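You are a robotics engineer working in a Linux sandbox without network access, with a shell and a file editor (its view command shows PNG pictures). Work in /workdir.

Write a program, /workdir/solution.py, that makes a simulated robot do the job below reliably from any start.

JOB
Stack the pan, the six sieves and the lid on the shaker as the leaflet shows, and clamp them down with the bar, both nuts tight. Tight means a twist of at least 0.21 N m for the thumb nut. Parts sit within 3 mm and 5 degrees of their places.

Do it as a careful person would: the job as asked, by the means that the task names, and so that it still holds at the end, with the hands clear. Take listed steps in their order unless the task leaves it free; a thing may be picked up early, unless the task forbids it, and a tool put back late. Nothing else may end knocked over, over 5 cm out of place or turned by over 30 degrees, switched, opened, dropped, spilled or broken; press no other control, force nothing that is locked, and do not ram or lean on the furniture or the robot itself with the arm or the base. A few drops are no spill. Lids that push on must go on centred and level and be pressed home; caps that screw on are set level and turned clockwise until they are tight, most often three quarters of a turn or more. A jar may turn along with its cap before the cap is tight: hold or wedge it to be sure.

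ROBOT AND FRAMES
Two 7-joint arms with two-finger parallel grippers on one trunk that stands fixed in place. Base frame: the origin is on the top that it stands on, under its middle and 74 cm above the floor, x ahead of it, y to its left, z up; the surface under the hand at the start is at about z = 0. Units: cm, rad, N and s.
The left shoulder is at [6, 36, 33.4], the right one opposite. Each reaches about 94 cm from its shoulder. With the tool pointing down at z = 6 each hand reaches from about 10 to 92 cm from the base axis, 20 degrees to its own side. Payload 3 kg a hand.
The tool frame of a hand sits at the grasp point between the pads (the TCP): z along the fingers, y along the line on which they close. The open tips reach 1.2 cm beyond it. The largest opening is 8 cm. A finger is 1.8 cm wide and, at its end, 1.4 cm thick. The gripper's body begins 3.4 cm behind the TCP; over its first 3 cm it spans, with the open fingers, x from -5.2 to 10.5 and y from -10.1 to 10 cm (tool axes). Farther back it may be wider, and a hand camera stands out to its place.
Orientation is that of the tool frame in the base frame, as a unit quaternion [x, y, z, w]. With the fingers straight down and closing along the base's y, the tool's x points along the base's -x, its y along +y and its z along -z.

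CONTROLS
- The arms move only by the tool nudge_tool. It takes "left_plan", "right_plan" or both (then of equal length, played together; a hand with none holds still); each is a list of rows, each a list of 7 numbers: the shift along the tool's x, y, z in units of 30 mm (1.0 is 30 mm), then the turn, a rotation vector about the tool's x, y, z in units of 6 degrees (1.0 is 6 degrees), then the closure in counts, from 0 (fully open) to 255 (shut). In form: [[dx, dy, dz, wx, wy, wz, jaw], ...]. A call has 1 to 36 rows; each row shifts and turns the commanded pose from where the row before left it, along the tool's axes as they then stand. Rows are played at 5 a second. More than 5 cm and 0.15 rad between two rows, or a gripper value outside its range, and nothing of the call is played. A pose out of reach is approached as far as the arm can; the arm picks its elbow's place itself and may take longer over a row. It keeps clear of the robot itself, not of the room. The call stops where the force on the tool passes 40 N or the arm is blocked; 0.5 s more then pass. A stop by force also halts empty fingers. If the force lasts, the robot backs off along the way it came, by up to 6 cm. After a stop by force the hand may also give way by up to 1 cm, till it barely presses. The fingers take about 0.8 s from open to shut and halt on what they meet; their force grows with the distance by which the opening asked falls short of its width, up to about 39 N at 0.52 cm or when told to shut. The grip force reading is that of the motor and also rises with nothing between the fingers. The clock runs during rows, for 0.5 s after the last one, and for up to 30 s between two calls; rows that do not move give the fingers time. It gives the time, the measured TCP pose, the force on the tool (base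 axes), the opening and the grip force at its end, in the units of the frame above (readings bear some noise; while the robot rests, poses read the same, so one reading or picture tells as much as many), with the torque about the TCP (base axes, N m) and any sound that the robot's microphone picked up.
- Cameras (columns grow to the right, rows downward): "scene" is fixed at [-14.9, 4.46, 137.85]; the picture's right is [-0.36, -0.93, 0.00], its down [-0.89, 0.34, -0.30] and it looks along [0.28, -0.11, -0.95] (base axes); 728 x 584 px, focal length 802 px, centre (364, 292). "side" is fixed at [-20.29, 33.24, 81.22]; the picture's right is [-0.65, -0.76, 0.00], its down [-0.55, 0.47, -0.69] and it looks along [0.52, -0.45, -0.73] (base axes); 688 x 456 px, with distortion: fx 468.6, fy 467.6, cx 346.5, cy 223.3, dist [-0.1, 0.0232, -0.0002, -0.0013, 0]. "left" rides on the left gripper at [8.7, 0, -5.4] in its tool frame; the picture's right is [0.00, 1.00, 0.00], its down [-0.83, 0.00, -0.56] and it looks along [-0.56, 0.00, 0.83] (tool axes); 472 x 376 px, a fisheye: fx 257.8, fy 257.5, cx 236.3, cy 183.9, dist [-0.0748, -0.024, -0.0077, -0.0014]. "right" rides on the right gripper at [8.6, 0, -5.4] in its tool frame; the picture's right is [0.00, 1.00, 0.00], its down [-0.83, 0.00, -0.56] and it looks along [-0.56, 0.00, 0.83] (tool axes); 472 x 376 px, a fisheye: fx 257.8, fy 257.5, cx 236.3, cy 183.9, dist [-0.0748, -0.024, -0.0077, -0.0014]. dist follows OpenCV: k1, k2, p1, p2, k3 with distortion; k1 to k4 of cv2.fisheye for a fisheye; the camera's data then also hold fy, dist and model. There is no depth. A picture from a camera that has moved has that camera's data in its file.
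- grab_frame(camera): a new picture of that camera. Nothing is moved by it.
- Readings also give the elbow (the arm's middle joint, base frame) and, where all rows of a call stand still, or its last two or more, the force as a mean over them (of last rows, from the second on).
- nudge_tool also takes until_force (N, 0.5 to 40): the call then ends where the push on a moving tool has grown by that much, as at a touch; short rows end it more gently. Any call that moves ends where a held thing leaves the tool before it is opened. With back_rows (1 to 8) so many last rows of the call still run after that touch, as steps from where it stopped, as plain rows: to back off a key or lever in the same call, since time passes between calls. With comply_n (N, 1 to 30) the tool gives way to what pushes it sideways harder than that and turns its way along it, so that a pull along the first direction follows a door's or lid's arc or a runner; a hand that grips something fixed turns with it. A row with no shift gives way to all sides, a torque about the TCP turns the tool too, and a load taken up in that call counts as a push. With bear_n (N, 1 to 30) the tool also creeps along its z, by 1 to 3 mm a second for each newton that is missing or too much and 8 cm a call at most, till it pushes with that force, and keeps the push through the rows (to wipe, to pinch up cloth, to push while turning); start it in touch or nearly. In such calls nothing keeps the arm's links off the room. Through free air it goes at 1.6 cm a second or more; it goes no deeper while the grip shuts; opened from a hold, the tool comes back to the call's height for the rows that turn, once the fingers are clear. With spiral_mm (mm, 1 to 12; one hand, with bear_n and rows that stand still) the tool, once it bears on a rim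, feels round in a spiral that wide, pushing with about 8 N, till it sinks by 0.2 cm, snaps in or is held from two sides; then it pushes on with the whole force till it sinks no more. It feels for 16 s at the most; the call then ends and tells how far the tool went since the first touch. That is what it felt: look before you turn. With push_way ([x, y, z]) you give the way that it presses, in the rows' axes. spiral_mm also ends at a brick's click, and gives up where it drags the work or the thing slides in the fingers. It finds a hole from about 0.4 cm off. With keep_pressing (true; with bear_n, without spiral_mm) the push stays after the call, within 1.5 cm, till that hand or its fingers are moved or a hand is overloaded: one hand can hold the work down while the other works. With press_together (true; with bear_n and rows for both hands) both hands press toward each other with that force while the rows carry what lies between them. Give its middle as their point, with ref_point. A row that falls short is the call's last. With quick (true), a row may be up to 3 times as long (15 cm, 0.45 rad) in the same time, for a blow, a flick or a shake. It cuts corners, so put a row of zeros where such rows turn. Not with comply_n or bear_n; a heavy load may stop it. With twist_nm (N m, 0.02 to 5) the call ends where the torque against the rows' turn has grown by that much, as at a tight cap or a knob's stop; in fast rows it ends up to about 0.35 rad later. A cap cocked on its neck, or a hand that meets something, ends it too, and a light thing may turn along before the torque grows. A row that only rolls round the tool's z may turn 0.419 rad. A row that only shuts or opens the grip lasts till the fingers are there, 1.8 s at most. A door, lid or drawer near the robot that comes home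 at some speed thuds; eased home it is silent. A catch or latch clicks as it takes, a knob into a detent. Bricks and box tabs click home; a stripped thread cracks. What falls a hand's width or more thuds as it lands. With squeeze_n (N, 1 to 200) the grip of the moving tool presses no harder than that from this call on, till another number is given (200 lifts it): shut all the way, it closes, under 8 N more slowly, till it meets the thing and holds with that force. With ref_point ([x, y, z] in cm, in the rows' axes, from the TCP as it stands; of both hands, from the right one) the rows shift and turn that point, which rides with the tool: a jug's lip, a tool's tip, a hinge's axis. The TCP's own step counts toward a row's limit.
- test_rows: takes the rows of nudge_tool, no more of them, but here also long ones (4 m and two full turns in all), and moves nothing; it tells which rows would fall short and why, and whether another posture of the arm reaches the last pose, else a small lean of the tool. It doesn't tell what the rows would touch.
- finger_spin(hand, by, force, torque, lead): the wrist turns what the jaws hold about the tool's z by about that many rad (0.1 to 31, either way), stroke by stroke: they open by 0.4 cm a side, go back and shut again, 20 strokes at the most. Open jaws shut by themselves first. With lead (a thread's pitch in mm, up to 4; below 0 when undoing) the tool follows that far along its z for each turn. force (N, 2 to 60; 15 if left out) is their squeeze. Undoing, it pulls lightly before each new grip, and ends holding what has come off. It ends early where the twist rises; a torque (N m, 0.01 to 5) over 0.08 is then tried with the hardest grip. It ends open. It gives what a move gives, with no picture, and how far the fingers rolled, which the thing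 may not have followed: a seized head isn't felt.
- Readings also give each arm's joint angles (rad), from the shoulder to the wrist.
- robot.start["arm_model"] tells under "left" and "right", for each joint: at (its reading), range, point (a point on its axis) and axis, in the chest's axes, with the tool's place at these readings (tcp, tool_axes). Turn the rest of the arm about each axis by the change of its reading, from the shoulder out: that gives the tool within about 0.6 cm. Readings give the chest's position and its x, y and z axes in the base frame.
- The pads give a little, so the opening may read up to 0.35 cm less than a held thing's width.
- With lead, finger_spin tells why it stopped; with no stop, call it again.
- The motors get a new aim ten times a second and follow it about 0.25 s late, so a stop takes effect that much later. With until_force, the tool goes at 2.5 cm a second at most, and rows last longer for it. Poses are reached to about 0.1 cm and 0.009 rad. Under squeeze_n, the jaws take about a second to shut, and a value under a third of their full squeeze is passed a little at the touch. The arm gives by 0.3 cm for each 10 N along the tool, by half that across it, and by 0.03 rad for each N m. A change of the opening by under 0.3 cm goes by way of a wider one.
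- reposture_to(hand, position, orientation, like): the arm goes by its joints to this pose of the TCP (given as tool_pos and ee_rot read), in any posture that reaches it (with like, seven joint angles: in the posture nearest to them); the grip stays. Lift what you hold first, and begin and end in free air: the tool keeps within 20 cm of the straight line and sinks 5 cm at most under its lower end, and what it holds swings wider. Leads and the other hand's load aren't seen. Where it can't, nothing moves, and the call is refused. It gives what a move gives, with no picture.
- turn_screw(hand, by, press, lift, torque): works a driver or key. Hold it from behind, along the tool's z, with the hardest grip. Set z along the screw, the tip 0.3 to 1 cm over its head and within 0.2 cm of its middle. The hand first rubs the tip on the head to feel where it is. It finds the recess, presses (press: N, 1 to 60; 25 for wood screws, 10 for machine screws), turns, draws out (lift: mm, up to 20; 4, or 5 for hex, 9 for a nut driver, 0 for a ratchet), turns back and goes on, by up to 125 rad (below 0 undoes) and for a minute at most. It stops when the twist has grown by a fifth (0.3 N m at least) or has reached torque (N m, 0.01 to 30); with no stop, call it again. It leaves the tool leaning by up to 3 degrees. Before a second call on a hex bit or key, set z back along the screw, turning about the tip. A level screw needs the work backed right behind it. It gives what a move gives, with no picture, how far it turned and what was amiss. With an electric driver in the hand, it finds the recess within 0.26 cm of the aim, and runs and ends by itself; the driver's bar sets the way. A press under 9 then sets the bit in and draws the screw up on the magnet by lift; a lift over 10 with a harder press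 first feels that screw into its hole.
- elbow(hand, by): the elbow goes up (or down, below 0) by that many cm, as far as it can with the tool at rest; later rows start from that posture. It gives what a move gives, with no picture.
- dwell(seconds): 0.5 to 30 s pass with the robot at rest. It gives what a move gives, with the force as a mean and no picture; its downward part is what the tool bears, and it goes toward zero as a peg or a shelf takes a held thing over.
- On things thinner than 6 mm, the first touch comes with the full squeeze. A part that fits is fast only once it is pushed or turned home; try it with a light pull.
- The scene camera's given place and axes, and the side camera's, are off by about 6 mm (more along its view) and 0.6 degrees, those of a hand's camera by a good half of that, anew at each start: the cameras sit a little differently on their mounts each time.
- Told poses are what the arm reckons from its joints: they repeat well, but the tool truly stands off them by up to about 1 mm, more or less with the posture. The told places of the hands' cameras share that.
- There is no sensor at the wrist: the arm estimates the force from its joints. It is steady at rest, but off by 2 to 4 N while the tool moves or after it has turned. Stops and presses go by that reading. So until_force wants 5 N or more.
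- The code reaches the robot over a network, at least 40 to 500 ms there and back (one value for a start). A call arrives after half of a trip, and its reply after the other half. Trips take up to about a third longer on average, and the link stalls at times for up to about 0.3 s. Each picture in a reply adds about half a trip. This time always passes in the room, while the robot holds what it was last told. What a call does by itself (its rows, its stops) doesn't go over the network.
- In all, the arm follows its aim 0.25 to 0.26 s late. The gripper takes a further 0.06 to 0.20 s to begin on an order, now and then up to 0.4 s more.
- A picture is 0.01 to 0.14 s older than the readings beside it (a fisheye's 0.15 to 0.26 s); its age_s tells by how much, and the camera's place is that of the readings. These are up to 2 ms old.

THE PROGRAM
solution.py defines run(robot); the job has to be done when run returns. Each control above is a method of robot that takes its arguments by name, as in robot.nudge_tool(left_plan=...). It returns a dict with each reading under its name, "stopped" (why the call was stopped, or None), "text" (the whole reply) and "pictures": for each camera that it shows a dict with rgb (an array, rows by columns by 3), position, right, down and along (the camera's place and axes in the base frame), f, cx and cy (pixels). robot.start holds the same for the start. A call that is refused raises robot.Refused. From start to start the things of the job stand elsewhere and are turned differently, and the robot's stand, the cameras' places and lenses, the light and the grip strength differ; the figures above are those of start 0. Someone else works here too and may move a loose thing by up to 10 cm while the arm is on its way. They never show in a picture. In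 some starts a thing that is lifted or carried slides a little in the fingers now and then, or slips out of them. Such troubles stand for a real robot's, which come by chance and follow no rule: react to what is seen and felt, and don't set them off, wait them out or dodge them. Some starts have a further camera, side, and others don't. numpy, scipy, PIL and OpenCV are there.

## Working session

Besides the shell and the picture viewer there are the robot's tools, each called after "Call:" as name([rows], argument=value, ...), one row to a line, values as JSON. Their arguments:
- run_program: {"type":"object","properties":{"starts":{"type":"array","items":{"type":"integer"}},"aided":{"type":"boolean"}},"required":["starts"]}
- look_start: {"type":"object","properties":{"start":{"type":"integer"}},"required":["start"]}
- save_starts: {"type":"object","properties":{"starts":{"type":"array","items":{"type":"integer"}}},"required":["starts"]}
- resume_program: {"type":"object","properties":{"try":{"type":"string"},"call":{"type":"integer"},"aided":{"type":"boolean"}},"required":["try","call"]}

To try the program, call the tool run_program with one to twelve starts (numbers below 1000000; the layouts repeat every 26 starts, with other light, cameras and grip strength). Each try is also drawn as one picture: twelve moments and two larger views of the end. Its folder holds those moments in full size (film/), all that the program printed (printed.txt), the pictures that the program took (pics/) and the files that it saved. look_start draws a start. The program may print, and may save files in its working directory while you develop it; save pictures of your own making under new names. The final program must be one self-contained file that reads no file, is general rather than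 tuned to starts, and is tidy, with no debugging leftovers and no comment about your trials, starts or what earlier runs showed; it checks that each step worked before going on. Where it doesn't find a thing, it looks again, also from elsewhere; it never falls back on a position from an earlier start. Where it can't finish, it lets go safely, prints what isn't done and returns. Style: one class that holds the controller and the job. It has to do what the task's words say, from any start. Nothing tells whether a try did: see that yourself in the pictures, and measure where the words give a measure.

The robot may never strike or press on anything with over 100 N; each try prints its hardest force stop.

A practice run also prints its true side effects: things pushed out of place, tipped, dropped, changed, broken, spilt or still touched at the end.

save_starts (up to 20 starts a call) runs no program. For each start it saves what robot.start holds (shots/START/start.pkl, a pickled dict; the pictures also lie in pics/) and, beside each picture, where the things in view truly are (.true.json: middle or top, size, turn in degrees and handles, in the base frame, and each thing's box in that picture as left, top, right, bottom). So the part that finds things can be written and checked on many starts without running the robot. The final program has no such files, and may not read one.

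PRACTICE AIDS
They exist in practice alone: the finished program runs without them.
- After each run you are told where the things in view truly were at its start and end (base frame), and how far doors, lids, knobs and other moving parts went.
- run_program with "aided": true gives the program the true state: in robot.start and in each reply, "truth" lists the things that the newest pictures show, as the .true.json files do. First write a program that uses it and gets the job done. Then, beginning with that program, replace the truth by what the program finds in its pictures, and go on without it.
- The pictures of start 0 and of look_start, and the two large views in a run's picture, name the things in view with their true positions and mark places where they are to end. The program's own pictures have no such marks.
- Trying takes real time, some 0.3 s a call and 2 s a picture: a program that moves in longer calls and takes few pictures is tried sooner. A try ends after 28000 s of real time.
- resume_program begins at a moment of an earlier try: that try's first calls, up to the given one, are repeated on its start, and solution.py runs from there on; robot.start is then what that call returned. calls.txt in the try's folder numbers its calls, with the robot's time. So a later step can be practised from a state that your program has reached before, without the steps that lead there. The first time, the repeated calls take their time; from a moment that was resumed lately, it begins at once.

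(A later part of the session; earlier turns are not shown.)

Call:
run_program(starts=[0,1,2,3,4,6,7,8], aided=true)

```text
start 0: the program ran to its end; ended at 995 s after 509 calls; force stops 0; side effects: none; picture: runs/038_start0/film.png
truly, at the start (base frame, cm): catch pan middle [32.6, -46.8, 1.4], turned -172.0 degrees; purple sieve middle [17.5, -12.7, 1.3], turned -68.0 degrees; blue sieve middle [20.3, 15.0, 1.3], turned -123.0 degrees; green sieve middle [21.5, -46.0, 1.3], turned -158.0 degrees; yellow sieve middle [45.4, -12.8, 1.3], turned 29.0 degrees; orange sieve middle [32.2, 19.5, 1.3], turned -123.0 degrees; red sieve middle [27.7, -27.1, 1.3], turned -140.0 degrees; sieve lid middle [45.6, -23.9, 1.6], turned 29.0 degrees; clamp bar middle [39.6, 6.9, 0.6], turned -14.0 degrees; thumb nut middle [17.4, -30.1, 0.9], turned 142.0 degrees; thumb nut middle [57.3, -34.3, 0.9], turned 40.0 degrees; leaflet middle [61.9, -7.8, 13.3], turned -91.0 degrees; bar rest middle [43.0, 15.0, 0.7], turned -90.0 degrees
truly, at the end (base frame, cm): catch pan middle [40.4, -17.7, 3.0], turned 78.0 degrees; purple sieve middle [17.6, -12.8, 1.3], turned -68.0 degrees; blue sieve middle [22.3, 9.1, 1.3], turned -123.0 degrees; green sieve middle [21.4, -44.1, 1.3], turned -156.0 degrees; yellow sieve middle [46.2, -13.9, 1.3], turned 30.0 degrees; orange sieve middle [32.0, 19.1, 1.3], turned -123.0 degrees; red sieve middle [41.3, -10.1, 1.3], turned -175.0 degrees; sieve lid middle [49.6, -7.0, 1.6], turned 21.0 degrees; clamp bar middle [39.0, 8.6, 0.6], turned -31.0 degrees; thumb nut middle [17.3, -29.8, 0.9], turned 141.0 degrees; thumb nut middle [51.7, -40.6, 0.9], turned 40.0 degrees
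udge [17.53, -30.26, 14.08]
NOTAKE nut 125; OUT nut real ? [ 17. -30.  18.] -> [-0.1  0.   0.9] rel [-13. -22.] tilt 0  39
NOTAKE orange 143; OUT orange lift 0 [32. 19.  9.] -> [0.  0.1 1.3] rel [ 1. 28.] tilt 0  43
NOTAKE purple 160; OUT purple lift 0 [ 18. -13.   4.] -> [-0.  -0.1  1.3] rel [-13.  -4.] tilt 0  47
SOUND 178 ['heard: thud']
OUT bar move 0 [46.  5. 29.] -> [-6.7  3.2  0.6] rel [ 8. 17.] tilt 180 ODD 51
SOUND 207 ['heard: thud']
OUT blue move 0 [20. 15. 30.] -> [ 1.5 -3.5  1.3] rel [-9. 20.] tilt 0  59
SOUND 224 ['heard: thud']
OUT red top 0 [ 35. -34.  16.] -> [0.1 0.  1.3] rel [  4. -25.] tilt 0  63
NOTAKE yellow 235; OUT yellow real ? [ 53. -20.  16.] -> [-7.2  7.1  1.3] rel [15. -4.] tilt 0  67
SOUND 251 ['heard: thud']
OUT nut top 30 [ 17. -30.  18.] -> [-0.1 -0.   0.9] rel [-14. -21.] tilt 0  71
NOTAKE yellow 262; OUT yellow real ? [ 52. -20.  16.] -> [-7.   7.   1.3] rel [15. -4.] tilt 0  75
SOUND 278 ['heard: thud']
OUT lid move 0 [ 50. -29.  17.] -> [-5.3  0.5  1.6] rel [ 14. -20.] tilt 0  79
SOUND 296 ['heard: thud']
OUT red shaker 0 [31. -8. 31.] -> [10.4 -1.6  1.3] rel [10. -2.] tilt 0  83
NOTAKE orange 312; OUT orange lift 0 [32. 19.  6.] -> [-0.1  0.   1.3] rel [ 1. 28.] tilt 0  87
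NOTAKE purple 332; OUT purple lift 0 [ 17. -13.   5.] -> [0.1 0.1 1.3] rel [-13.  -4.] tilt 0  92
NOTAKE nut 349; OUT nut lift 15 [ 57. -34.   6.] -> [0.1 0.  0.9] rel [ 26. -26.] tilt 0  96
SOUND 364 ['heard: thud']
OUT blue move 0 [22. 11. 30.] -> [ 0.1 -1.9  1.3] rel [-9. 18.] tilt 0  100
SOUND 379 ['heard: thud']
OUT green move -45 [ 21. -46.  30.] -> [0.3 2.1 1.3] rel [ -9. -35.] tilt 0  104
NOTAKE orange 394; OUT orange lift 0 [32. 19.  8.] -> [-0.1  0.1  1.3] rel [ 1. 28.] tilt 0  108
NOREACH run 398
NOTAKE purple 414; OUT purple lift 0 [ 18. -13.   6.] -> [ 0.1 -0.1  1.3] rel [-13.  -4.] tilt 0  113
SOUND 432 ['heard: thud']
OUT lid shaker 0 [31. -8. 31.] -> [18.7  1.5  1.6] rel [19.  2.] tilt 0  117
SOUND 448 ['heard: thud']
OUT nut move 30 [ 17. -30.  18.] -> [0.1 0.  0.9] rel [-14. -21.] tilt 0  121
NOTAKE green 465; OUT green lift -45 [ 22. -44.   8.] -> [-0.2 -0.1  1.3] rel [ -9. -36.] tilt 0  125
NOTAKE yellow 475; OUT yellow real ? [ 46. -13.  30.] -> [-0.1 -0.8  1.3] rel [15. -5.] tilt 0  129
SOUND 489 ['heard: thud']
OUT blue move 0 [22.  9. 30.] -> [ 0.2 -0.2  1.3] rel [-9. 18.] tilt 0  133
SOUND 504 ['heard: thud']
OUT nut move 15 [ 54. -44.  16.] -> [-2.   3.   0.9] rel [ 21. -32.] tilt 0  137
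clock 995 calls 509 pics 137 cpu 267

start 1: the program ran to its end; ended at 956 s after 502 calls; force stops 0; side effects: sv pan was dropped, not set down; sv bar was dropped, not set down; picture: runs/038_start1/film.png
truly, at the start (base frame, cm): catch pan middle [51.0, -36.3, 1.4], turned 79.0 degrees; purple sieve middle [45.9, 12.0, 1.3], turned 39.0 degrees; blue sieve middle [13.6, 19.3, 1.3], turned 89.0 degrees; green sieve middle [29.0, -23.2, 1.3], turned -138.0 degrees; yellow sieve middle [27.1, 20.6, 1.3], turned 132.0 degrees; orange sieve middle [43.1, 41.9, 1.3], turned -170.0 degrees; red sieve middle [39.4, -15.3, 1.3], turned 179.0 degrees; sieve lid middle [44.6, 1.4, 1.6], turned -88.0 degrees; clamp bar middle [12.7, 4.2, 0.6], turned -70.0 degrees; thumb nut middle [29.4, -15.2, 0.9], turned -119.0 degrees; thumb nut middle [46.7, -24.3, 0.9], turned -78.0 degrees; leaflet middle [61.9, 1.5, 13.3], turned -90.0 degrees; iron powder tin middle [65.0, -43.5, 4.5], turned -96.0 degrees
truly, at the end (base frame, cm): catch pan middle [50.0, -35.6, 1.4], turned 79.0 degrees; purple sieve middle [45.6, 16.9, 1.3], turned 54.0 degrees; blue sieve middle [14.7, 16.5, 1.3], turned 88.0 degrees; green sieve middle [29.1, -23.2, 1.3], turned -138.0 degrees; yellow sieve middle [27.8, 15.9, 1.3], turned 131.0 degrees; orange sieve middle [43.5, 41.4, 1.3], turned -169.0 degrees; red sieve middle [39.1, -15.2, 1.3], turned 178.0 degrees; sieve lid middle [43.1, 1.7, 1.6], turned -88.0 degrees; clamp bar middle [12.9, 4.3, 0.6], turned -102.0 degrees; thumb nut middle [30.9, 8.0, 24.3], turned -7.0 degrees; thumb nut middle [46.7, -24.3, 0.9], turned -78.0 degrees
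ove 0 [46. 12. 30.] -> [-3.1 -2.3  1.3] rel [12.  8.] tilt 0  36
NOTAKE blue 133; OUT blue lift 7 [13. 19.  8.] -> [0.  0.1 1.3] rel [-17.  18.] tilt 0  40
SOUND 148 ['heard: thud']
OUT lid move -15 [45.  1. 31.] -> [-1.2  0.   1.6] rel [13. -0.] tilt 0  44
SOUND 162 ['heard: thud']
OUT pan top 0 [ 50. -36.  31.] -> [-0.1  0.   1.4] rel [ 19. -37.] tilt 0  48
OUT nut shaker 0 [31.  8. 31.] -> [-0.   0.2 24.3] rel [-0.  6.] tilt 27 ODD 52
NOTAKE green 203; OUT green lift 0 [ 29. -23.   8.] -> [-0.1 -0.2  1.3] rel [ -2. -25.] tilt 0  60
NOREACH run 216
SOUND 217 ['heard: thud']
OUT pan top 0 [ 50. -36.  31.] -> [-0.   0.1  1.4] rel [ 19. -37.] tilt 0  64
NOTAKE orange 237; OUT orange lift 0 [43. 41.  9.] -> [-0.1 -0.1  1.3] rel [12. 40.] tilt 0  69
SOUND 252 ['heard: thud']
OUT lid move -45 [44.  2. 31.] -> [-0.1  0.   1.6] rel [12.  0.] tilt 0  73
NOTAKE purple 268; OUT purple lift 0 [44. 11.  5.] -> [0.2 0.1 1.3] rel [13.  9.] tilt 0  77
SOUND 284 ['heard: thud']
OUT yellow move 0 [27. 21. 30.] -> [ 0.6 -3.2  1.3] rel [-3. 16.] tilt 0  81
SOUND 299 ['heard: thud']
OUT red top 0 [ 39. -15.  30.] -> [ 0.1 -0.   1.3] rel [  8. -17.] tilt 0  85
SOUND 316 ['heard: thud']
OUT green top 0 [ 29. -23.  30.] -> [ 0.1 -0.   1.3] rel [ -2. -25.] tilt 0  90
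NOTAKE blue 334; OUT blue lift 7 [15. 16.  7.] -> [-0.  -0.   1.3] rel [-16.  14.] tilt 0  94
SOUND 350 ['heard: thud']
OUT bar move 0 [11.  9. 30.] -> [ 1.9 -4.6  0.6] rel [-18.   2.] tilt 0  98
SOUND 365 ['heard: thud']
OUT yellow move 0 [28. 17. 30.] -> [ 0.  -1.5  1.3] rel [-3. 14.] tilt 0  102
SOUND 380 ['heard: thud']
OUT bar top 0 [12.  9. 30.] -> [ 1.2 -4.2  0.6] rel [-18.   3.] tilt 180 ODD 106
NOTAKE orange 406; OUT orange lift 0 [43. 41.  7.] -> [ 0.2 -0.   1.3] rel [13. 40.] tilt 0  114
NOTAKE red 421; OUT red lift 0 [ 39. -15.   6.] -> [0.  0.1 1.3] rel [  8. -17.] tilt 0  118
NOREACH run 435
SOUND 436 ['heard: thud']
OUT blue top 0 [14. 16. 30.] -> [0.2 0.4 1.3] rel [-16.  15.] tilt 0  122
NOTAKE green 452; OUT green lift 0 [ 29. -23.   7.] -> [ 0.  -0.   1.3] rel [ -2. -25.] tilt 0  126
NOREACH run 466
SOUND 467 ['heard: thud']
OUT pan top 0 [ 50. -36.  31.] -> [0.  0.1 1.4] rel [ 19. -37.] tilt 0  130
SOUND 482 ['heard: thud']
OUT purple top 0 [51. 18. 16.] -> [-5.4 -1.1  1.3] rel [15. 15.] tilt 0  134
DROP 496 nudge [43.47, 1.71, 10.1]
The lid slipped out of the left hand.
NOTAKE lid 497; OUT lid real ? [43.  2. 31.] -> [-0.2 -0.2  1.6] rel [12.  0.] tilt 0  138
clock 956 calls 502 pics 138 cpu 265

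start 2: the program ran to its end; ended at 1088 s after 559 calls; force stops 0; side effects: sv bar was dropped, not set down; sv pan was dropped, not set down; picture: runs/038_start2/film.png
truly, at the start (base frame, cm): catch pan middle [22.0, -40.7, 1.4], turned -21.0 degrees; purple sieve middle [16.2, 4.9, 1.3], turned 74.0 degrees; blue sieve middle [20.9, 22.2, 1.3], turned -38.0 degrees; green sieve middle [27.7, -28.6, 1.3], turned 179.0 degrees; yellow sieve middle [34.9, 32.9, 1.3], turned -171.0 degrees; orange sieve middle [31.8, 14.8, 1.3], turned 87.0 degrees; red sieve middle [13.7, -6.8, 1.3], turned 106.0 degrees; sieve lid middle [18.5, -23.8, 1.6], turned -110.0 degrees; clamp bar middle [41.7, 3.3, 0.6], turned -174.0 degrees; thumb nut middle [47.7, -17.3, 0.9], turned 112.0 degrees; thumb nut middle [33.4, -47.3, 0.9], turned 120.0 degrees; leaflet middle [61.9, -6.5, 13.3], turned -90.0 degrees; bar rest middle [43.0, 15.0, 0.7], turned -90.0 degrees
truly, at the end (base frame, cm): catch pan middle [22.9, -44.7, 1.4], turned -9.0 degrees; purple sieve middle [18.0, 2.8, 1.3], turned 72.0 degrees; blue sieve middle [21.5, 22.5, 1.3], turned -38.0 degrees; green sieve middle [42.5, -36.8, 1.3], turned -143.0 degrees; yellow sieve middle [34.4, 24.3, 1.3], turned -171.0 degrees; orange sieve middle [32.2, 11.4, 1.3], turned 88.0 degrees; red sieve middle [8.6, -5.1, 1.3], turned 105.0 degrees; sieve lid middle [24.5, -21.3, 1.6], turned 90.0 degrees; clamp bar middle [30.9, -8.5, 21.6], turned 90.0 degrees; thumb nut middle [47.7, -17.4, 0.9], turned 112.0 degrees; thumb nut middle [34.8, -49.0, 0.9], turned 120.0 degrees
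 3. 29.] -> [-1.3 -1.2  0.6] rel [ 9. 11.] tilt 0  45
NOTAKE nut 168; OUT nut lift 0 [ 35. -49.   4.] -> [-0.1  0.   0.9] rel [  4. -41.] tilt 0  49
NOTAKE yellow 185; OUT yellow lift 0 [35. 33.  8.] -> [-0.2 -0.1  1.3] rel [ 4. 41.] tilt 0  53
SOUND 202 ['heard: thud']
OUT green move 0 [ 36. -34.  16.] -> [-1.6  7.5  1.3] rel [  4. -18.] tilt 0  57
NOTAKE yellow 223; OUT yellow lift 0 [35. 33.  6.] -> [-0.1 -0.   1.3] rel [ 4. 41.] tilt 0  63
SOUND 239 ['heard: thud']
OUT green top 0 [ 40. -35.  16.] -> [0.  0.1 1.3] rel [  9. -26.] tilt 0  67
NOTAKE nut 255; OUT nut lift 0 [ 48. -17.   4.] -> [-0.  -0.   0.9] rel [17. -9.] tilt 0  71
OUT bar shaker 0 [ 31. -11.  31.] -> [-0.1  2.  21.6] rel [-0. -0.] tilt 0 ODD 75
SOUND 301 ['heard: thud']
OUT lid move 0 [ 22. -23.  31.] -> [2.5 1.5 1.6] rel [ -6. -13.] tilt 136 ODD 83
NOREACH run 333
SOUND 334 ['heard: thud']
OUT blue top 0 [21. 22. 30.] -> [ 0.1 -0.   1.3] rel [-9. 31.] tilt 0  91
NOTAKE purple 349; OUT purple lift 0 [17.  4.  6.] -> [-0.5 -0.6  1.3] rel [-14.  12.] tilt 0  95
SOUND 364 ['heard: thud']
OUT nut top 0 [ 35. -49.  30.] -> [0.  0.2 0.9] rel [  4. -40.] tilt 0  99
NOTAKE red 381; OUT red lift -30 [ 9. -5.  6.] -> [-0.2 -0.   1.3] rel [-22.   3.] tilt 0  103
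SOUND 396 ['heard: thud']
OUT pan top -45 [ 23. -45.  30.] -> [0.1 0.3 1.4] rel [ -8. -36.] tilt 0  107
NOTAKE orange 411; OUT orange lift 0 [32. 15.  9.] -> [-0.1 -0.1  1.3] rel [ 1. 23.] tilt 0  111
SOUND 435 ['heard: thud']
OUT pan top -45 [ 23. -45.  30.] -> [0.1 0.1 1.4] rel [ -8. -36.] tilt 0  118
NOTAKE nut 450; OUT nut lift 0 [ 48. -17.   4.] -> [-0.3  0.1  0.9] rel [17. -9.] tilt 0  122
SOUND 464 ['heard: thud']
OUT purple move 0 [17.  3. 30.] -> [ 1.  -0.2  1.3] rel [-13.  11.] tilt 0  126
NOREACH run 477
SOUND 478 ['heard: thud']
OUT orange top 0 [32. 15. 30.] -> [ 0.3 -3.3  1.3] rel [ 1. 20.] tilt 0  130
DROP 492 nudge [39.95, -34.7, 9.44]
The sieve slipped out of the right hand.
NOTAKE green 492; OUT green real ? [ 40. -35.   9.] -> [ 2.5 -2.1  1.3] rel [ 12. -28.] tilt 0  134
SOUND 508 ['heard: thud']
OUT yellow move 0 [35. 33. 30.] -> [-1.  -9.   1.3] rel [ 3. 33.] tilt 0  138
SOUND 523 ['heard: thud']
OUT nut top 0 [ 35. -49.  30.] -> [0.1 0.  0.9] rel [  4. -41.] tilt 0  142
NOTAKE red 540; OUT red lift -30 [ 9. -5.  9.] -> [-0.1 -0.   1.3] rel [-22.   3.] tilt 0  146
NOREACH run 554
SOUND 555 ['heard: thud']
OUT blue top 0 [21. 23. 30.] -> [ 0.1 -0.1  1.3] rel [-9. 31.] tilt 0  150
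clock 1088 calls 559 pics 150 cpu 285

start 3: the program ran to its end; ended at 1070 s after 465 calls; force stops 1, the hardest at 40 N; side effects: sv on the floor; sv bar was dropped, not set down; sv pan was dropped, not set down; picture: runs/038_start3/film.png
truly, at the start (base frame, cm): catch pan middle [28.7, -29.4, 1.4], turned 22.0 degrees; purple sieve middle [17.2, 9.0, 1.3], turned -44.0 degrees; blue sieve middle [27.0, 31.1, 1.3], turned 97.0 degrees; green sieve middle [44.3, -38.2, 1.3], turned 101.0 degrees; yellow sieve middle [44.6, 9.3, 1.3], turned -92.0 degrees; orange sieve middle [27.8, 21.1, 1.3], turned 76.0 degrees; red sieve middle [45.1, -16.9, 1.3], turned 66.0 degrees; sieve lid middle [17.5, -22.1, 1.6], turned 105.0 degrees; clamp bar middle [41.8, 35.7, 0.6], turned 151.0 degrees; thumb nut middle [18.7, -8.8, 0.9], turned -78.0 degrees; thumb nut middle [43.4, -4.7, 0.9], turned -52.0 degrees; leaflet middle [61.5, -11.2, 13.3], turned -87.0 degrees
truly, at the end (base frame, cm): catch pan middle [29.8, -26.8, 1.4], turned 23.0 degrees; purple sieve middle [19.1, 7.5, 1.3], turned -44.0 degrees; blue sieve middle [31.2, 21.2, 3.8], turned 105.0 degrees; green sieve middle [44.7, -37.2, 1.3], turned 100.0 degrees; yellow sieve middle [41.0, -4.3, 3.0], turned -47.0 degrees; orange sieve middle [29.3, 20.7, 1.3], turned 81.0 degrees; red sieve middle [13.9, 4.5, -72.7], turned -102.0 degrees; sieve lid middle [33.2, -20.9, 1.6], turned 51.0 degrees; clamp bar middle [48.1, -1.1, 0.6], turned 107.0 degrees; thumb nut middle [30.8, -9.9, 24.3], turned -67.0 degrees; thumb nut middle [42.5, -4.4, 1.0], turned -48.0 degrees
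 [0.5 3.  1.4] rel [ -2. -23.] tilt 0  17
SOUND 61 ['heard: thud']
OUT nut move -15 [43. -5. 30.] -> [-1.5  0.4  0.9] rel [11. -1.] tilt 0  21
NOTAKE purple 76; OUT purple lift 0 [17.  9.  8.] -> [-0.1  0.   1.3] rel [-14.  13.] tilt 0  25
SOUND 92 ['heard: thud']
OUT nut top 0 [19. -9. 30.] -> [-0.1  0.   0.9] rel [-12.  -6.] tilt 0  29
SOUND 108 ['heard: thud']
OUT blue move 0 [34. 24. 16.] -> [-0.1 -2.   1.3] rel [ 3. 25.] tilt 0  33
NOTAKE yellow 124; OUT yellow lift 0 [45.  9.  7.] -> [0.1 0.1 1.3] rel [14. 13.] tilt 0  37
SOUND 139 ['heard: thud']
OUT lid move 0 [ 27. -20.  17.] -> [ 6.  -1.3  1.6] rel [  2. -17.] tilt 180 ODD 41
SOUND 170 ['heard: thud']
OUT red top 0 [ 45. -17.  30.] -> [-0.1  0.2  1.3] rel [ 14. -13.] tilt 0  49
SOUND 186 ['heard: thud']
OUT green move 0 [ 45. -39.  30.] -> [-0.6  2.   1.3] rel [ 13. -33.] tilt 0  53
OUT bar shaker 0 [31. -4. 31.] -> [17.1  2.6  0.6] rel [17.  3.] tilt 0  57
NOTAKE orange 217; OUT orange lift 0 [28. 21.  7.] -> [-0.1 -0.   1.3] rel [-3. 25.] tilt 0  61
SOUND 232 ['heard: thud']
OUT yellow shaker 0 [31. -4. 31.] -> [10.  -0.7  3. ] rel [10. -1.] tilt 4 ODD 65
SOUND 261 ['heard: thud']
OUT orange top 0 [28. 21. 30.] -> [ 1.7 -0.7  2.1] rel [-1. 24.] tilt 22 ODD 73
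SOUND 283 ['heard: thud']
OUT purple top 0 [17.  9. 30.] -> [-0.  -0.1  1.3] rel [-14.  13.] tilt 0  81
SOUND 298 ['heard: thud']
OUT pan top 0 [ 29. -26.  31.] -> [ 0.  -0.2  1.4] rel [ -2. -23.] tilt 0  85
OUT nut shaker 0 [ 31. -10.  31.] -> [-0.2 -0.  24.3] rel [-0. -6.] tilt 26 ODD 89
STOP stopped (right hand): the force on the tool passed its limit at 40 N (the readings are fro 340 repos [61.81, -26.43, 23.6]
SOUND 350 ['heard: thud']
OUT red move 0 [ 45. -17.  30.] -> [-3.2  3.1  1.3] rel [ 11. -10.] tilt 0  97
NOTAKE green 365; OUT green lift 0 [ 44. -37.   8.] -> [-0.1 -0.1  1.3] rel [ 13. -33.] tilt 0  101
NOREACH run 369
SOUND 380 ['heard: thud']
OUT blue top 0 [35. 22. 30.] -> [-4.2 -0.3  3.8] rel [ 0. 25.] tilt 0 ODD 105
NOREACH run 393
SOUND 403 ['heard: thud']
OUT purple move 0 [17.  9. 30.] -> [ 2.  -1.5  1.3] rel [-12.  11.] tilt 0  113
SOUND 418 ['heard: thud']
OUT pan top 0 [ 30. -27.  31.] -> [ 0.1 -0.   1.4] rel [ -1. -23.] tilt 0  117
SOUND 437 ['heard: thud, thud']
SOUND 438 ['heard: thud']
OUT red shaker 0 [31. -4. 31.] -> [-17.    8.  -72.6] rel [-17.   8.] tilt 1 ODD 121
SOUND 461 ['heard: thud']
OUT green top 0 [ 45. -37.  30.] -> [-0.  -0.2  1.3] rel [ 14. -34.] tilt 0  129
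clock 1070 calls 465 pics 129 cpu 248

start 4: the program ran to its end; ended at 1233 s after 517 calls; force stops 0; side effects: sv bar was dropped, not set down; sv pan was dropped, not set down; picture: runs/038_start4/film.png
truly, at the start (base frame, cm): catch pan middle [40.5, -22.8, 1.4], turned -67.0 degrees; purple sieve middle [17.9, 8.7, 1.3], turned 122.0 degrees; blue sieve middle [45.6, 5.3, 1.3], turned 78.0 degrees; green sieve middle [18.1, -25.4, 1.3], turned 36.0 degrees; yellow sieve middle [29.5, 22.2, 1.3], turned 144.0 degrees; orange sieve middle [7.2, 13.5, 1.3], turned -2.0 degrees; red sieve middle [29.5, -20.6, 1.3], turned 49.0 degrees; sieve lid middle [40.0, -40.1, 1.6], turned -123.0 degrees; clamp bar middle [49.7, 29.1, 0.6], turned -7.0 degrees; thumb nut middle [22.8, -32.7, 0.9], turned 2.0 degrees; thumb nut middle [52.6, -29.9, 0.9], turned 125.0 degrees; iron powder tin middle [65.0, -48.5, 4.5], turned -96.0 degrees; leaflet middle [61.9, -3.5, 13.3], turned -90.0 degrees
truly, at the end (base frame, cm): catch pan middle [42.5, -22.1, 1.4], turned -62.0 degrees; purple sieve middle [17.2, -3.8, 3.5], turned 142.0 degrees; blue sieve middle [51.5, 0.3, 2.7], turned 74.0 degrees; green sieve middle [4.2, -24.3, 1.3], turned 72.0 degrees; yellow sieve middle [17.3, -3.6, 1.3], turned -4.0 degrees; orange sieve middle [24.5, 17.3, 1.3], turned 1.0 degrees; red sieve middle [33.5, -24.0, 1.3], turned 17.0 degrees; sieve lid middle [39.2, -38.5, 1.6], turned -123.0 degrees; clamp bar middle [42.2, 18.8, 1.1], turned -36.0 degrees; thumb nut middle [28.3, -31.1, 0.9], turned -39.0 degrees; thumb nut middle [46.0, -32.5, 0.9], turned 99.0 degrees
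 3.5 1.3] rel [ -1. -13.] tilt 0  17
SOUND 63 ['heard: thud']
OUT lid top 0 [ 40. -40.  31.] -> [ 0.1 -0.3  1.6] rel [  9. -37.] tilt 0  21
SOUND 79 ['heard: thud']
OUT orange move 0 [ 7. 14. 30.] -> [ 0.9 -0.4  1.3] rel [-23.  17.] tilt 0  25
SOUND 96 ['heard: thud']
OUT yellow shaker 0 [31. -4. 31.] -> [-13.2  -0.1   1.3] rel [-13.  -0.] tilt 0  29
SOUND 111 ['heard: thud']
OUT bar top 0 [50. 29. 29.] -> [0.  0.1 0.6] rel [19. 33.] tilt 0  33
NOTAKE nut 127; OUT nut lift 0 [ 53. -30.   8.] -> [ 0.1 -0.1  0.9] rel [ 22. -26.] tilt 0  37
SOUND 143 ['heard: thud']
OUT green top 0 [ 23. -16.  16.] -> [-0.7  1.6  1.3] rel [ -8. -11.] tilt 0  41
SOUND 159 ['heard: thud']
OUT nut top 0 [ 31. -27.  16.] -> [-0.1  0.1  0.9] rel [  1. -24.] tilt 0  45
NOTAKE blue 175; OUT blue lift 0 [46.  5.  5.] -> [0.  0.1 1.3] rel [15.  9.] tilt 0  49
SOUND 190 ['heard: thud']
OUT pan move 0 [ 41. -23.  31.] -> [-0.3  0.2  1.4] rel [  9. -19.] tilt 0  53
NOTAKE purple 205; OUT purple real ? [18.  9. 30.] -> [-6.5 -3.6  1.3] rel [-20.   9.] tilt 0  57
NOTAKE nut 220; OUT nut lift 0 [ 53. -30.   8.] -> [-6.5 -2.7  0.9] rel [ 15. -29.] tilt 180 ODD 61
NOREACH run 234
SOUND 249 ['heard: thud']
OUT purple shaker 0 [31. -3. 31.] -> [-13.7  -0.3   3.5] rel [-14.  -0.] tilt 8 ODD 70
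SOUND 278 ['heard: thud']
OUT bar move 0 [50. 29. 29.] -> [-0.6 -1.   0.6] rel [18. 32.] tilt 0  78
NOTAKE lid 294; OUT lid lift 0 [ 40. -40.   8.] -> [-0.   0.   1.6] rel [  9. -37.] tilt 0  82
SOUND 311 ['heard: thud']
OUT orange move 0 [13. 21. 11.] -> [3.  2.1 1.3] rel [-15.  26.] tilt 0  86
LOST yellow
OUT red top 0 [ 34. -25.  11.] -> [ 1.  -2.1  1.3] rel [  4. -23.] tilt 0  105
SOUND 379 ['heard: thud']
OUT blue move 0 [46.  5. 30.] -> [ 5.9 -5.2  2.7] rel [21.  4.] tilt 46 ODD 109
NOTAKE pan 405; OUT pan lift 0 [ 40. -23.   8.] -> [ 0.  -0.   1.4] rel [ 10. -19.] tilt 0  117
NOTAKE pan 424; OUT pan lift 0 [ 40. -23.   8.] -> [0.1 0.1 1.4] rel [  9. -19.] tilt 0  122
SOUND 439 ['heard: thud']
OUT bar move 0 [49. 28. 29.] -> [-6.9 -9.7  1.1] rel [11. 22.] tilt 0 ODD 126
SOUND 466 ['heard: thud']
OUT lid move 0 [ 40. -40.  31.] -> [-0.4  1.6  1.6] rel [  8. -35.] tilt 0  134
SOUND 482 ['heard: thud']
OUT red move 0 [ 35. -27.  30.] -> [-1.6  2.8  1.3] rel [  3. -21.] tilt 0  138
SOUND 497 ['heard: thud']
OUT orange top 7 [24. 18. 16.] -> [ 0.4 -0.5  1.3] rel [-6. 21.] tilt 0  142
OUT green move 0 [ 22. -15.  30.] -> [-18.   -9.6   1.3] rel [-27. -21.] tilt 0  146
clock 1232 calls 517 pics 146 cpu 277

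start 6: the program ran to its end; ended at 1131 s after 496 calls; force stops 0; side effects: none; picture: runs/038_start6/film.png
truly, at the start (base frame, cm): catch pan middle [30.1, -43.3, 1.4], turned -55.0 degrees; purple sieve middle [12.0, 21.1, 1.3], turned -91.0 degrees; blue sieve middle [20.6, 10.7, 1.3], turned -55.0 degrees; green sieve middle [20.3, -20.1, 1.3], turned -9.0 degrees; yellow sieve middle [46.1, 4.1, 1.3], turned -160.0 degrees; orange sieve middle [32.8, 12.7, 1.3], turned 51.0 degrees; red sieve middle [38.0, -23.2, 1.3], turned -70.0 degrees; sieve lid middle [48.9, -37.2, 1.6], turned 28.0 degrees; clamp bar middle [38.9, 29.9, 1.6], turned -25.0 degrees; thumb nut middle [17.0, -2.0, 0.9], turned 25.0 degrees; thumb nut middle [28.0, -27.0, 0.9], turned 144.0 degrees; leaflet middle [61.9, -3.5, 13.3], turned -90.0 degrees; bar rest middle [43.0, 23.3, 0.7], turned -89.0 degrees
truly, at the end (base frame, cm): catch pan middle [38.2, -39.3, 1.4], turned -56.0 degrees; purple sieve middle [18.2, 11.2, 3.8], turned -89.0 degrees; blue sieve middle [20.6, 10.7, 1.3], turned -55.0 degrees; green sieve middle [21.6, -17.6, 1.3], turned -7.0 degrees; yellow sieve middle [42.3, 1.9, 1.3], turned -173.0 degrees; orange sieve middle [39.7, 14.1, 1.3], turned 114.0 degrees; red sieve middle [31.0, -3.5, 6.8], turned -12.0 degrees; sieve lid middle [48.0, -39.4, 1.6], turned -4.0 degrees; clamp bar middle [40.2, 33.2, 0.6], turned -21.0 degrees; thumb nut middle [16.8, -1.4, 0.9], turned 20.0 degrees; thumb nut middle [7.3, -25.5, 0.9], turned 30.0 degrees
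OUT purple top 7 [15. 12. 16.] -> [ 2.9 -0.6  3.8] rel [-13.  15.] tilt 0 ODD 17
LOST blue
NOTAKE bar 103; OUT bar lift 0 [39. 30.  8.] -> [1.4 1.9 0.6] rel [ 9. 35.] tilt 0  40
NOTAKE red 120; OUT red lift 0 [ 38. -23.   5.] -> [-0.1 -0.   1.3] rel [  7. -20.] tilt 0  44
SOUND 136 ['heard: thud']
OUT orange move 0 [33. 13. 30.] -> [ 0.1 -2.   1.3] rel [ 2. 14.] tilt 0  48
SOUND 151 ['heard: thud']
OUT green move 0 [ 20. -20.  30.] -> [0.8 1.6 1.3] rel [-10. -15.] tilt 0  52
NOTAKE nut 168; OUT nut lift 0 [ 28. -27.   4.] -> [-0.  -0.   0.9] rel [ -3. -24.] tilt 0  56
NOTAKE nut 185; OUT nut lift 0 [17. -2.  7.] -> [-0.1  0.4  0.9] rel [-14.   2.] tilt 0  60
SOUND 201 ['heard: thud']
OUT yellow move 0 [46.  4. 30.] -> [-3.7 -2.5  1.3] rel [11.  5.] tilt 0  64
SOUND 216 ['heard: thud']
OUT lid move 0 [ 49. -37.  31.] -> [-0.7 -2.3  1.6] rel [ 17. -36.] tilt 136 ODD 68
NOTAKE pan 240; OUT pan lift 0 [ 32. -45.   6.] -> [ 0.3 -0.2  1.4] rel [  1. -42.] tilt 0  76
SOUND 255 ['heard: thud']
OUT green move 0 [ 21. -18.  30.] -> [ 1.  -0.6  1.3] rel [ -9. -15.] tilt 0  80
SOUND 271 ['heard: thud']
OUT nut top 0 [ 28. -27.  30.] -> [-0.   0.   0.9] rel [ -3. -23.] tilt 0  84
NOTAKE bar 288; OUT bar lift 0 [38. 33.  8.] -> [ 1.9 -0.5  0.6] rel [ 9. 36.] tilt 0  88
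NOTAKE yellow 305; OUT yellow lift 0 [42.  2.  9.] -> [0.  0.  1.3] rel [11.  5.] tilt 0  91
SOUND 322 ['heard: thud']
OUT orange top 0 [33. 11. 30.] -> [0.1 0.  1.3] rel [ 2. 14.] tilt 0  95
OUT pan top 0 [ 39. -39.  12.] -> [-0.2 -0.3  1.4] rel [  7. -36.] tilt 0  99
SOUND 354 ['heard: thud']
OUT red shaker 0 [31. -3. 31.] -> [ 0.1 -0.   6.8] rel [-0. -0.] tilt 0 ODD 103
NOTAKE nut 384; OUT nut lift 0 [17. -1.  7.] -> [0.  0.1 0.9] rel [-14.   2.] tilt 0  111
SOUND 399 ['heard: thud']
OUT nut top 0 [ 28. -27.  30.] -> [-20.5   1.2   0.9] rel [-24. -22.] tilt 180 ODD 115
NOREACH look_at 407
NOREACH run 426
SOUND 427 ['heard: thud']
OUT pan top 0 [ 38. -39.  31.] -> [-0.1 -0.2  1.4] rel [  7. -36.] tilt 0  122
SOUND 443 ['heard: thud']
OUT bar top 0 [38. 33. 29.] -> [2.2 0.4 0.6] rel [ 9. 37.] tilt 0  126
NOTAKE yellow 460; OUT yellow lift 0 [42.  2.  8.] -> [0.  0.  1.3] rel [11.  5.] tilt 0  130
SOUND 476 ['heard: thud']
OUT green move 0 [ 22. -19.  30.] -> [-0.4  0.9  1.3] rel [ -9. -14.] tilt 0  134
SOUND 492 ['heard: thud']
OUT orange move 0 [33. 11. 30.] -> [7.1 3.1 1.3] rel [ 9. 18.] tilt 0  138
clock 1130 calls 496 pics 138 cpu 258

start 7: the program ran to its end; ended at 1068 s after 535 calls; force stops 0; side effects: sv pan was dropped, not set down; sv bar was dropped, not set down; picture: runs/038_start7/film.png
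truly, at the start (base frame, cm): catch pan middle [17.3, -26.7, 1.4], turned -8.0 degrees; purple sieve middle [3.9, 16.9, 1.3], turned 28.0 degrees; blue sieve middle [45.6, 20.6, 1.3], turned 163.0 degrees; green sieve middle [15.4, 0.7, 1.3], turned 30.0 degrees; yellow sieve middle [29.3, 23.6, 1.3], turned 23.0 degrees; orange sieve middle [17.2, 12.5, 1.3], turned 7.0 degrees; red sieve middle [23.3, -10.7, 1.3], turned 53.0 degrees; sieve lid middle [49.9, -21.1, 1.6], turned 88.0 degrees; clamp bar middle [45.5, 36.0, 1.8], turned 81.0 degrees; thumb nut middle [36.4, -8.7, 0.9], turned 19.0 degrees; thumb nut middle [39.8, -16.6, 0.9], turned 70.0 degrees; leaflet middle [61.9, 6.5, 13.3], turned -90.0 degrees
truly, at the end (base frame, cm): catch pan middle [18.7, -16.7, 1.4], turned -7.0 degrees; purple sieve middle [11.3, 12.0, 1.3], turned 17.0 degrees; blue sieve middle [45.1, 20.6, 1.3], turned 163.0 degrees; green sieve middle [15.9, 0.6, 1.3], turned 30.0 degrees; yellow sieve middle [30.5, 26.1, 1.3], turned 15.0 degrees; orange sieve middle [18.3, 12.8, 1.3], turned 4.0 degrees; red sieve middle [29.6, 7.0, 7.2], turned 67.0 degrees; sieve lid middle [49.9, -21.0, 1.6], turned 88.0 degrees; clamp bar middle [48.5, 34.7, 0.6], turned 87.0 degrees; thumb nut middle [35.3, -4.9, 0.9], turned 20.0 degrees; thumb nut middle [39.1, -14.2, 0.9], turned 71.0 degrees
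15.  1.  6.] -> [ 0.1 -0.1  1.3] rel [-16.  -6.] tilt 0  45
SOUND 172 ['heard: thud']
OUT nut move 0 [ 40. -16.  30.] -> [-0.1 -0.   0.9] rel [  9. -23.] tilt 0  49
SOUND 187 ['heard: thud']
OUT lid top 0 [ 50. -21.  31.] -> [-0.1 -0.1  1.6] rel [ 19. -28.] tilt 0  53
NOTAKE purple 200; OUT purple real ? [10.  9. 16.] -> [-6.5  7.9  1.3] rel [-27.  10.] tilt 0  57
SOUND 218 ['heard: thud']
OUT orange top 0 [17. 13. 30.] -> [-0.  -0.   1.3] rel [-14.   6.] tilt 0  61
SOUND 234 ['heard: thud']
OUT yellow move 0 [29. 24. 30.] -> [0.8 2.3 1.3] rel [-1. 20.] tilt 0  65
NOTAKE nut 251; OUT nut lift 7 [35. -5.  6.] -> [ 0.1 -0.   0.9] rel [  4. -11.] tilt 0  69
NOTAKE nut 267; OUT nut lift 0 [ 40. -16.   5.] -> [-0.1  0.1  0.9] rel [  9. -23.] tilt 0  73
SOUND 281 ['heard: thud']
OUT lid top 0 [ 50. -21.  31.] -> [-0.2  0.1  1.6] rel [ 19. -27.] tilt 0  77
SOUND 295 ['heard: thud']
OUT bar top 0 [47. 38. 29.] -> [ 1.1 -2.4  0.6] rel [17. 29.] tilt 0  81
SOUND 309 ['heard: thud']
OUT green move 0 [16.  1. 30.] -> [0.  0.  1.3] rel [-15.  -6.] tilt 0  85
SOUND 324 ['heard: thud']
OUT orange top 0 [17. 13. 30.] -> [-0.2  0.   1.3] rel [-14.   6.] tilt 0  89
SOUND 340 ['heard: thud']
OUT pan top 22 [ 17. -26.  18.] -> [ 0.  -0.3  1.4] rel [-14. -33.] tilt 0  93
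SOUND 355 ['heard: thud']
OUT blue top 0 [46. 20. 30.] -> [-0.5  0.2  1.3] rel [14. 14.] tilt 0  97
SOUND 370 ['heard: thud']
OUT purple top -15 [12. 12. 16.] -> [-2.5 -0.5  1.3] rel [-21.   5.] tilt 0  101
NOTAKE blue 389; OUT blue lift 0 [45. 21.  8.] -> [0.1 0.  1.3] rel [14. 14.] tilt 0  106
SOUND 405 ['heard: thud']
OUT yellow top 0 [30. 26. 30.] -> [0.1 0.1 1.3] rel [-0. 20.] tilt 0  110
NOTAKE lid 421; OUT lid lift 0 [ 50. -21.   9.] -> [0.1 0.  1.6] rel [ 19. -27.] tilt 0  114
NOTAKE purple 438; OUT purple lift 0 [12. 12.  5.] -> [-0.9 -0.2  1.3] rel [-20.   6.] tilt 0  118
NOTAKE orange 455; OUT orange lift 0 [18. 13.  4.] -> [-0.1  0.   1.3] rel [-13.   6.] tilt 0  122
SOUND 470 ['heard: thud']
OUT pan top 22 [ 19. -17.  16.] -> [0.  0.1 1.4] rel [-12. -23.] tilt 0  126
SOUND 486 ['heard: thud']
OUT green top 0 [16.  1. 30.] -> [ 0.1 -0.1  1.3] rel [-15.  -6.] tilt 0  130
NOTAKE nut 502; OUT nut lift 7 [35. -5.  4.] -> [0.  0.1 0.9] rel [  4. -11.] tilt 0  134
SOUND 517 ['heard: thud']
OUT bar top 0 [48. 37. 29.] -> [ 0.  -2.1  0.6] rel [18. 28.] tilt 0  138
SOUND 531 ['heard: thud']
OUT nut move 0 [ 40. -16.  30.] -> [-0.9  2.2  0.9] rel [  8. -21.] tilt 0  142
clock 1068 calls 535 pics 142 cpu 273

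start 8: the program ran to its end; ended at 997 s after 526 calls; force stops 0; side effects: sv pan was dropped, not set down; picture: runs/038_start8/film.png
truly, at the start (base frame, cm): catch pan middle [25.5, -31.7, 1.4], turned 167.0 degrees; purple sieve middle [20.7, -2.9, 1.3], turned -10.0 degrees; blue sieve middle [19.8, 13.3, 1.3], turned 79.0 degrees; green sieve middle [19.8, -19.6, 1.3], turned -156.0 degrees; yellow sieve middle [48.3, 37.0, 1.3], turned 142.0 degrees; orange sieve middle [43.7, 4.9, 1.3], turned -9.0 degrees; red sieve middle [45.4, -12.7, 1.3], turned 80.0 degrees; sieve lid middle [44.9, -25.6, 1.6], turned -170.0 degrees; clamp bar middle [35.0, 27.4, 1.5], turned 142.0 degrees; thumb nut middle [41.7, -2.7, 0.9], turned -90.0 degrees; thumb nut middle [34.7, -13.1, 0.9], turned -140.0 degrees; leaflet middle [60.8, 7.0, 13.3], turned -90.0 degrees; iron powder tin middle [65.0, -38.5, 4.5], turned -96.0 degrees
truly, at the end (base frame, cm): catch pan middle [48.2, 10.5, 1.4], turned 60.0 degrees; purple sieve middle [7.4, -3.5, 1.3], turned 18.0 degrees; blue sieve middle [19.3, 12.1, 1.3], turned 79.0 degrees; green sieve middle [22.2, -14.4, 1.3], turned -156.0 degrees; yellow sieve middle [43.6, 30.3, 1.3], turned 141.0 degrees; orange sieve middle [44.0, 3.1, 1.3], turned -87.0 degrees; red sieve middle [45.2, -12.3, 1.3], turned 79.0 degrees; sieve lid middle [43.5, -32.3, 1.6], turned -172.0 degrees; clamp bar middle [35.0, 27.4, 1.5], turned 142.0 degrees; thumb nut middle [48.4, -0.4, 0.9], turned -97.0 degrees; thumb nut middle [-5.1, 45.7, 1.5], turned -84.0 degrees; leaflet middle [60.8, 7.0, 13.3], turned -90.0 degrees; bar rest middle [28.0, 33.8, 0.7], turned -53.0 degrees
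-2.7  1.3] rel [15. 28.] tilt 0  41
SOUND 152 ['heard: thud']
OUT purple move 0 [21. -3. 30.] -> [-14.1  -1.7   1.3] rel [-24. -11.] tilt 0  45
SOUND 166 ['heard: thud']
OUT nut move 0 [42. -3. 30.] -> [-0.   0.   0.9] rel [11. -9.] tilt 0  49
NOTAKE bar 176; OUT bar real ? [35. 27. 30.] -> [-0.1  0.2  1.5] rel [ 4. 21.] tilt 6 ODD 53
SOUND 202 ['heard: thud']
OUT pan move 0 [ 35. -34.  17.] -> [-0.3  3.5  1.4] rel [  4. -37.] tilt 0  61
SOUND 218 ['heard: thud, thud']
OUT nut shaker 0 [31. 13. 31.] -> [ 10.7 -15.3   0.9] rel [11. -9.] tilt 0  65
SOUND 232 ['heard: thud']
OUT red top 0 [ 45. -12.  30.] -> [0.1 0.2 1.3] rel [ 14. -19.] tilt 0  69
SOUND 246 ['heard: thud']
OUT nut move 0 [42. -3. 30.] -> [-1.6  1.3  0.9] rel [ 9. -8.] tilt 0  73
SOUND 261 ['heard: thud']
OUT pan move 0 [ 35. -30.  31.] -> [-0.8  1.5  1.4] rel [  3. -35.] tilt 0  77
SOUND 275 ['heard: thud']
OUT orange top -15 [44.  5. 30.] -> [-1.   0.   1.3] rel [12. -1.] tilt 0  81
OUT lid top 0 [ 44. -32.  19.] -> [-0.  -0.1  1.6] rel [ 13. -39.] tilt 0  85
SOUND 305 ['heard: thud']
OUT yellow move 0 [46. 34. 30.] -> [-2.2 -3.8  1.3] rel [13. 24.] tilt 0  89
SOUND 319 ['heard: thud']
OUT purple top -45 [ 7. -4. 30.] -> [0.7 0.5 1.3] rel [-24. -10.] tilt 0  93
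SOUND 336 ['heard: thud']
OUT blue top 0 [20. 13. 30.] -> [-0.2 -0.6  1.3] rel [-11.   6.] tilt 0  98
SOUND 351 ['heard: thud']
OUT green move 0 [ 20. -20.  30.] -> [0.9 3.  1.3] rel [-10. -23.] tilt 0  102
NOTAKE yellow 366; OUT yellow lift 0 [44. 30.  7.] -> [-0.3  0.1  1.3] rel [13. 24.] tilt 0  106
SOUND 380 ['heard: thud']
OUT purple move -45 [ 7. -4. 30.] -> [0.2 0.2 1.3] rel [-24. -10.] tilt 0  110
NOTAKE lid 396; OUT lid lift 0 [ 43. -32.   8.] -> [0.  0.  1.6] rel [ 13. -39.] tilt 0  114
SOUND 414 ['heard: thud']
OUT blue top 0 [20. 13. 30.] -> [-0.4 -0.5  1.3] rel [-12.   6.] tilt 0  119
SOUND 428 ['heard: thud']
OUT green move 0 [ 21. -17.  30.] -> [1.  2.2 1.3] rel [ -9. -21.] tilt 0  123
SOUND 445 ['heard: thud']
OUT pan shaker 0 [31.  6. 31.] -> [15.8  2.7  1.5] rel [16.  3.] tilt 3  127
NOTAKE red 460; OUT red lift 0 [ 45. -12.   6.] -> [-0.2 -0.1  1.3] rel [ 14. -19.] tilt 0  131
NOTAKE nut 475; OUT nut lift 0 [40. -1.  4.] -> [0.  0.1 0.9] rel [ 9. -8.] tilt 0  135
SOUND 489 ['heard: thud, thud']
OUT nut move 0 [40. -1. 30.] -> [8.2 1.  0.9] rel [17. -7.] tilt 180 ODD 139
SOUND 512 ['heard: thud']
OUT orange top -15 [43.  5. 30.] -> [ 1.3 -1.8  1.3] rel [13. -3.] tilt 180 ODD 147
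clock 997 calls 526 pics 151 cpu 288
```

```bash
cd /workdir/runs; grep -h "!! OUT" 038_*/moves.txt | awk '{k[$4]++; if($0~/ODD|not seen/) o[$4]++} END{for(i in k) print i,k[i],o[i]}'; grep "!! OUT.*\(ODD\|not seen\)\|LOST\|STOP" 038_*/moves.txt | cut -c1-150; grep -n "STOP" -B12 -A6 038_start3/moves.txt | cut -c1-220; grep -n SHAKER 038_start3/moves.txt | cut -c1-100
```

```text
real 13 1
move 64 7
lift 70 1
top 60 6
shaker 15 9
038_start0/moves.txt:!! OUT pan shaker 0 [31. -8. 31.] -> [ 3.3 -1.7  7.3] rel [ 3. -2.] tilt 11 ODD 17
038_start0/moves.txt:!! STOP stopped in row 3 (left hand): the arm was blocked; the commanded pose is now the measured  124 nudge [17.53, -30.26, 14.0
038_start0/moves.txt:!! OUT bar move 0 [46.  5. 29.] -> [-6.7  3.2  0.6] rel [ 8. 17.] tilt 180 ODD 51
038_start1/moves.txt:!! OUT nut shaker 0 [31.  8. 31.] -> [-0.   0.2 24.3] rel [-0.  6.] tilt 27 ODD 52
038_start1/moves.txt:!! OUT bar top 0 [12.  9. 30.] -> [ 1.2 -4.2  0.6] rel [-18.   3.] tilt 180 ODD 106
038_start2/moves.txt:!! OUT bar shaker 0 [ 31. -11.  31.] -> [-0.1  2.  21.6] rel [-0. -0.] tilt 0 ODD 75
038_start2/moves.txt:!! OUT lid move 0 [ 22. -23.  31.] -> [2.5 1.5 1.6] rel [ -6. -13.] tilt 136 ODD 83
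038_start3/moves.txt:!! OUT lid move 0 [ 27. -20.  17.] -> [ 6.  -1.3  1.6] rel [  2. -17.] tilt 180 ODD 41
038_start3/moves.txt:!! OUT yellow shaker 0 [31. -4. 31.] -> [10.  -0.7  3. ] rel [10. -1.] tilt 4 ODD 65
038_start3/moves.txt:!! OUT orange top 0 [28. 21. 30.] -> [ 1.7 -0.7  2.1] rel [-1. 24.] tilt 22 ODD 73
038_start3/moves.txt:!! OUT nut shaker 0 [ 31. -10.  31.] -> [-0.2 -0.  24.3] rel [-0. -6.] tilt 26 ODD 89
038_start3/moves.txt:!! STOP stopped (right hand): the force on the tool passed its limit at 40 N (the readings are fro 340 repos [61.81, -26.43, 23.6
038_start3/moves.txt:!! OUT blue top 0 [35. 22. 30.] -> [-4.2 -0.3  3.8] rel [ 0. 25.] tilt 0 ODD 105
038_start3/moves.txt:!! OUT red shaker 0 [31. -4. 31.] -> [-17.    8.  -72.6] rel [-17.   8.] tilt 1 ODD 121
038_start4/moves.txt:!! OUT nut lift 0 [ 53. -30.   8.] -> [-6.5 -2.7  0.9] rel [ 15. -29.] tilt 180 ODD 61
038_start4/moves.txt:!! OUT purple shaker 0 [31. -3. 31.] -> [-13.7  -0.3   3.5] rel [-14.  -0.] tilt 8 ODD 70
038_start4/moves.txt:!! LOST yellow
038_start4/moves.txt:!! OUT blue move 0 [46.  5. 30.] -> [ 5.9 -5.2  2.7] rel [21.  4.] tilt 46 ODD 109
038_start4/moves.txt:!! OUT bar move 0 [49. 28. 29.] -> [-6.9 -9.7  1.1] rel [11. 22.] tilt 0 ODD 126
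038_start6/moves.txt:!! OUT purple top 7 [15. 12. 16.] -> [ 2.9 -0.6  3.8] rel [-13.  15.] tilt 0 ODD 17
038_start6/moves.txt:!! LOST blue
038_start6/moves.txt:!! OUT lid move 0 [ 49. -37.  31.] -> [-0.7 -2.3  1.6] rel [ 17. -36.] tilt 136 ODD 68
038_start6/moves.txt:!! OUT red shaker 0 [31. -3. 31.] -> [ 0.1 -0.   6.8] rel [-0. -0.] tilt 0 ODD 103
038_start6/moves.txt:!! OUT nut top 0 [ 28. -27.  30.] -> [-20.5   1.2   0.9] rel [-24. -22.] tilt 180 ODD 115
038_start7/moves.txt:!! OUT red shaker 0 [31.  6. 31.] -> [-1.3  0.6  7.2] rel [-1.  1.] tilt 0 ODD 25
038_start8/moves.txt:!! OUT bar real ? [35. 27. 30.] -> [-0.1  0.2  1.5] rel [ 4. 21.] tilt 6 ODD 53
038_start8/moves.txt:!! OUT nut move 0 [40. -1. 30.] -> [8.2 1.  0.9] rel [17. -7.] tilt 180 ODD 139
038_start8/moves.txt:!! OUT orange top -15 [43.  5. 30.] -> [ 1.3 -1.8  1.3] rel [13. -3.] tilt 180 ODD 147
548-332 repos l [37.25, -10.54, 24.74] w 4.52 F [-2.7, 0.0, 1.9] t763 dt6.4 dq0.04  
549-333 repos l [30.82, -9.92, 30.89] w 4.52 F [0.1, -1.2, -1.0] t766 dt3.2 dq0.05  
550-334 repos l [20.01, -3.74, 17.98] w 4.52 F [1.2, -1.5, 1.7] t768 dt2.0 dq0.01  
551-REACH look_at ('left', array([20.1 , -3.72, 18.  ]), 'lean', None, None, array([0., 0., 0.]), np.float64(3.5)) cpu 0.1
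552-335 PIC 92 left look_at
553-   note + [] - []
554-FIND red red[ 44.9 -17. ] {None: np.float64(0.0), 'red': np.float64(0.5056886388595431)} 0
555-336 repos l [19.9, -3.88, 29.99] w 4.52 F [-2.5, -1.3, 0.6] t772 dt4.1 dq0.01  
556-337 repos l [55.75, 36.02, 48.52] w 4.52 F [-0.7, -1.2, -0.2] t776 dt3.4 dq0.01  
557-338 repos l [19.76, 36.01, 73.31] w 4.52 F [-1.6, -2.6, 1.7] t779 dt3.1 dq0.00  
558-339 repos r [57.18, -39.24, 50.17] w 7.37 F [-0.7, 2.7, 0.6] t781 dt2.5 dq0.02  
559-340 repos r [61.81, -26.43, 23.6] w 7.37 F [-0.5, 1.8, 1.7] t784 dt2.2 dq0.37 stopped (right hand): the force on the tool passed its limit at 40 N (the readings are fro ['stopped (right hand): the force on the tool p
560:!! STOP stopped (right hand): the force on the tool passed its limit at 40 N (the readings are fro 340 repos [61.81, -26.43, 23.6]
561-341 repos r [44.86, -16.97, 30.12] w 7.29 F [0.5, 1.4, -0.6] t786 dt3.0 dq0.03  
562-REACH run ('right', array([ 44.88, -16.97,   2.1 ]), 'lean', 0, True, array([ 0.,  0., 28.]), np.float64(4.0)) cpu 0.4
563-342 PIC 93 right take
564-   note + [] - []
565-343 nudge r [44.94, -16.95, 9.07] w 7.68 F [-0.2, 2.8, -1.1] t792 dt5.3  
566-344 PIC 94 right examine
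60:SHAKER None {'left': array([31.  , -3.68, -0.  ]), 'right': array([30.98, -3.47, -0.  ])} {'left'
```

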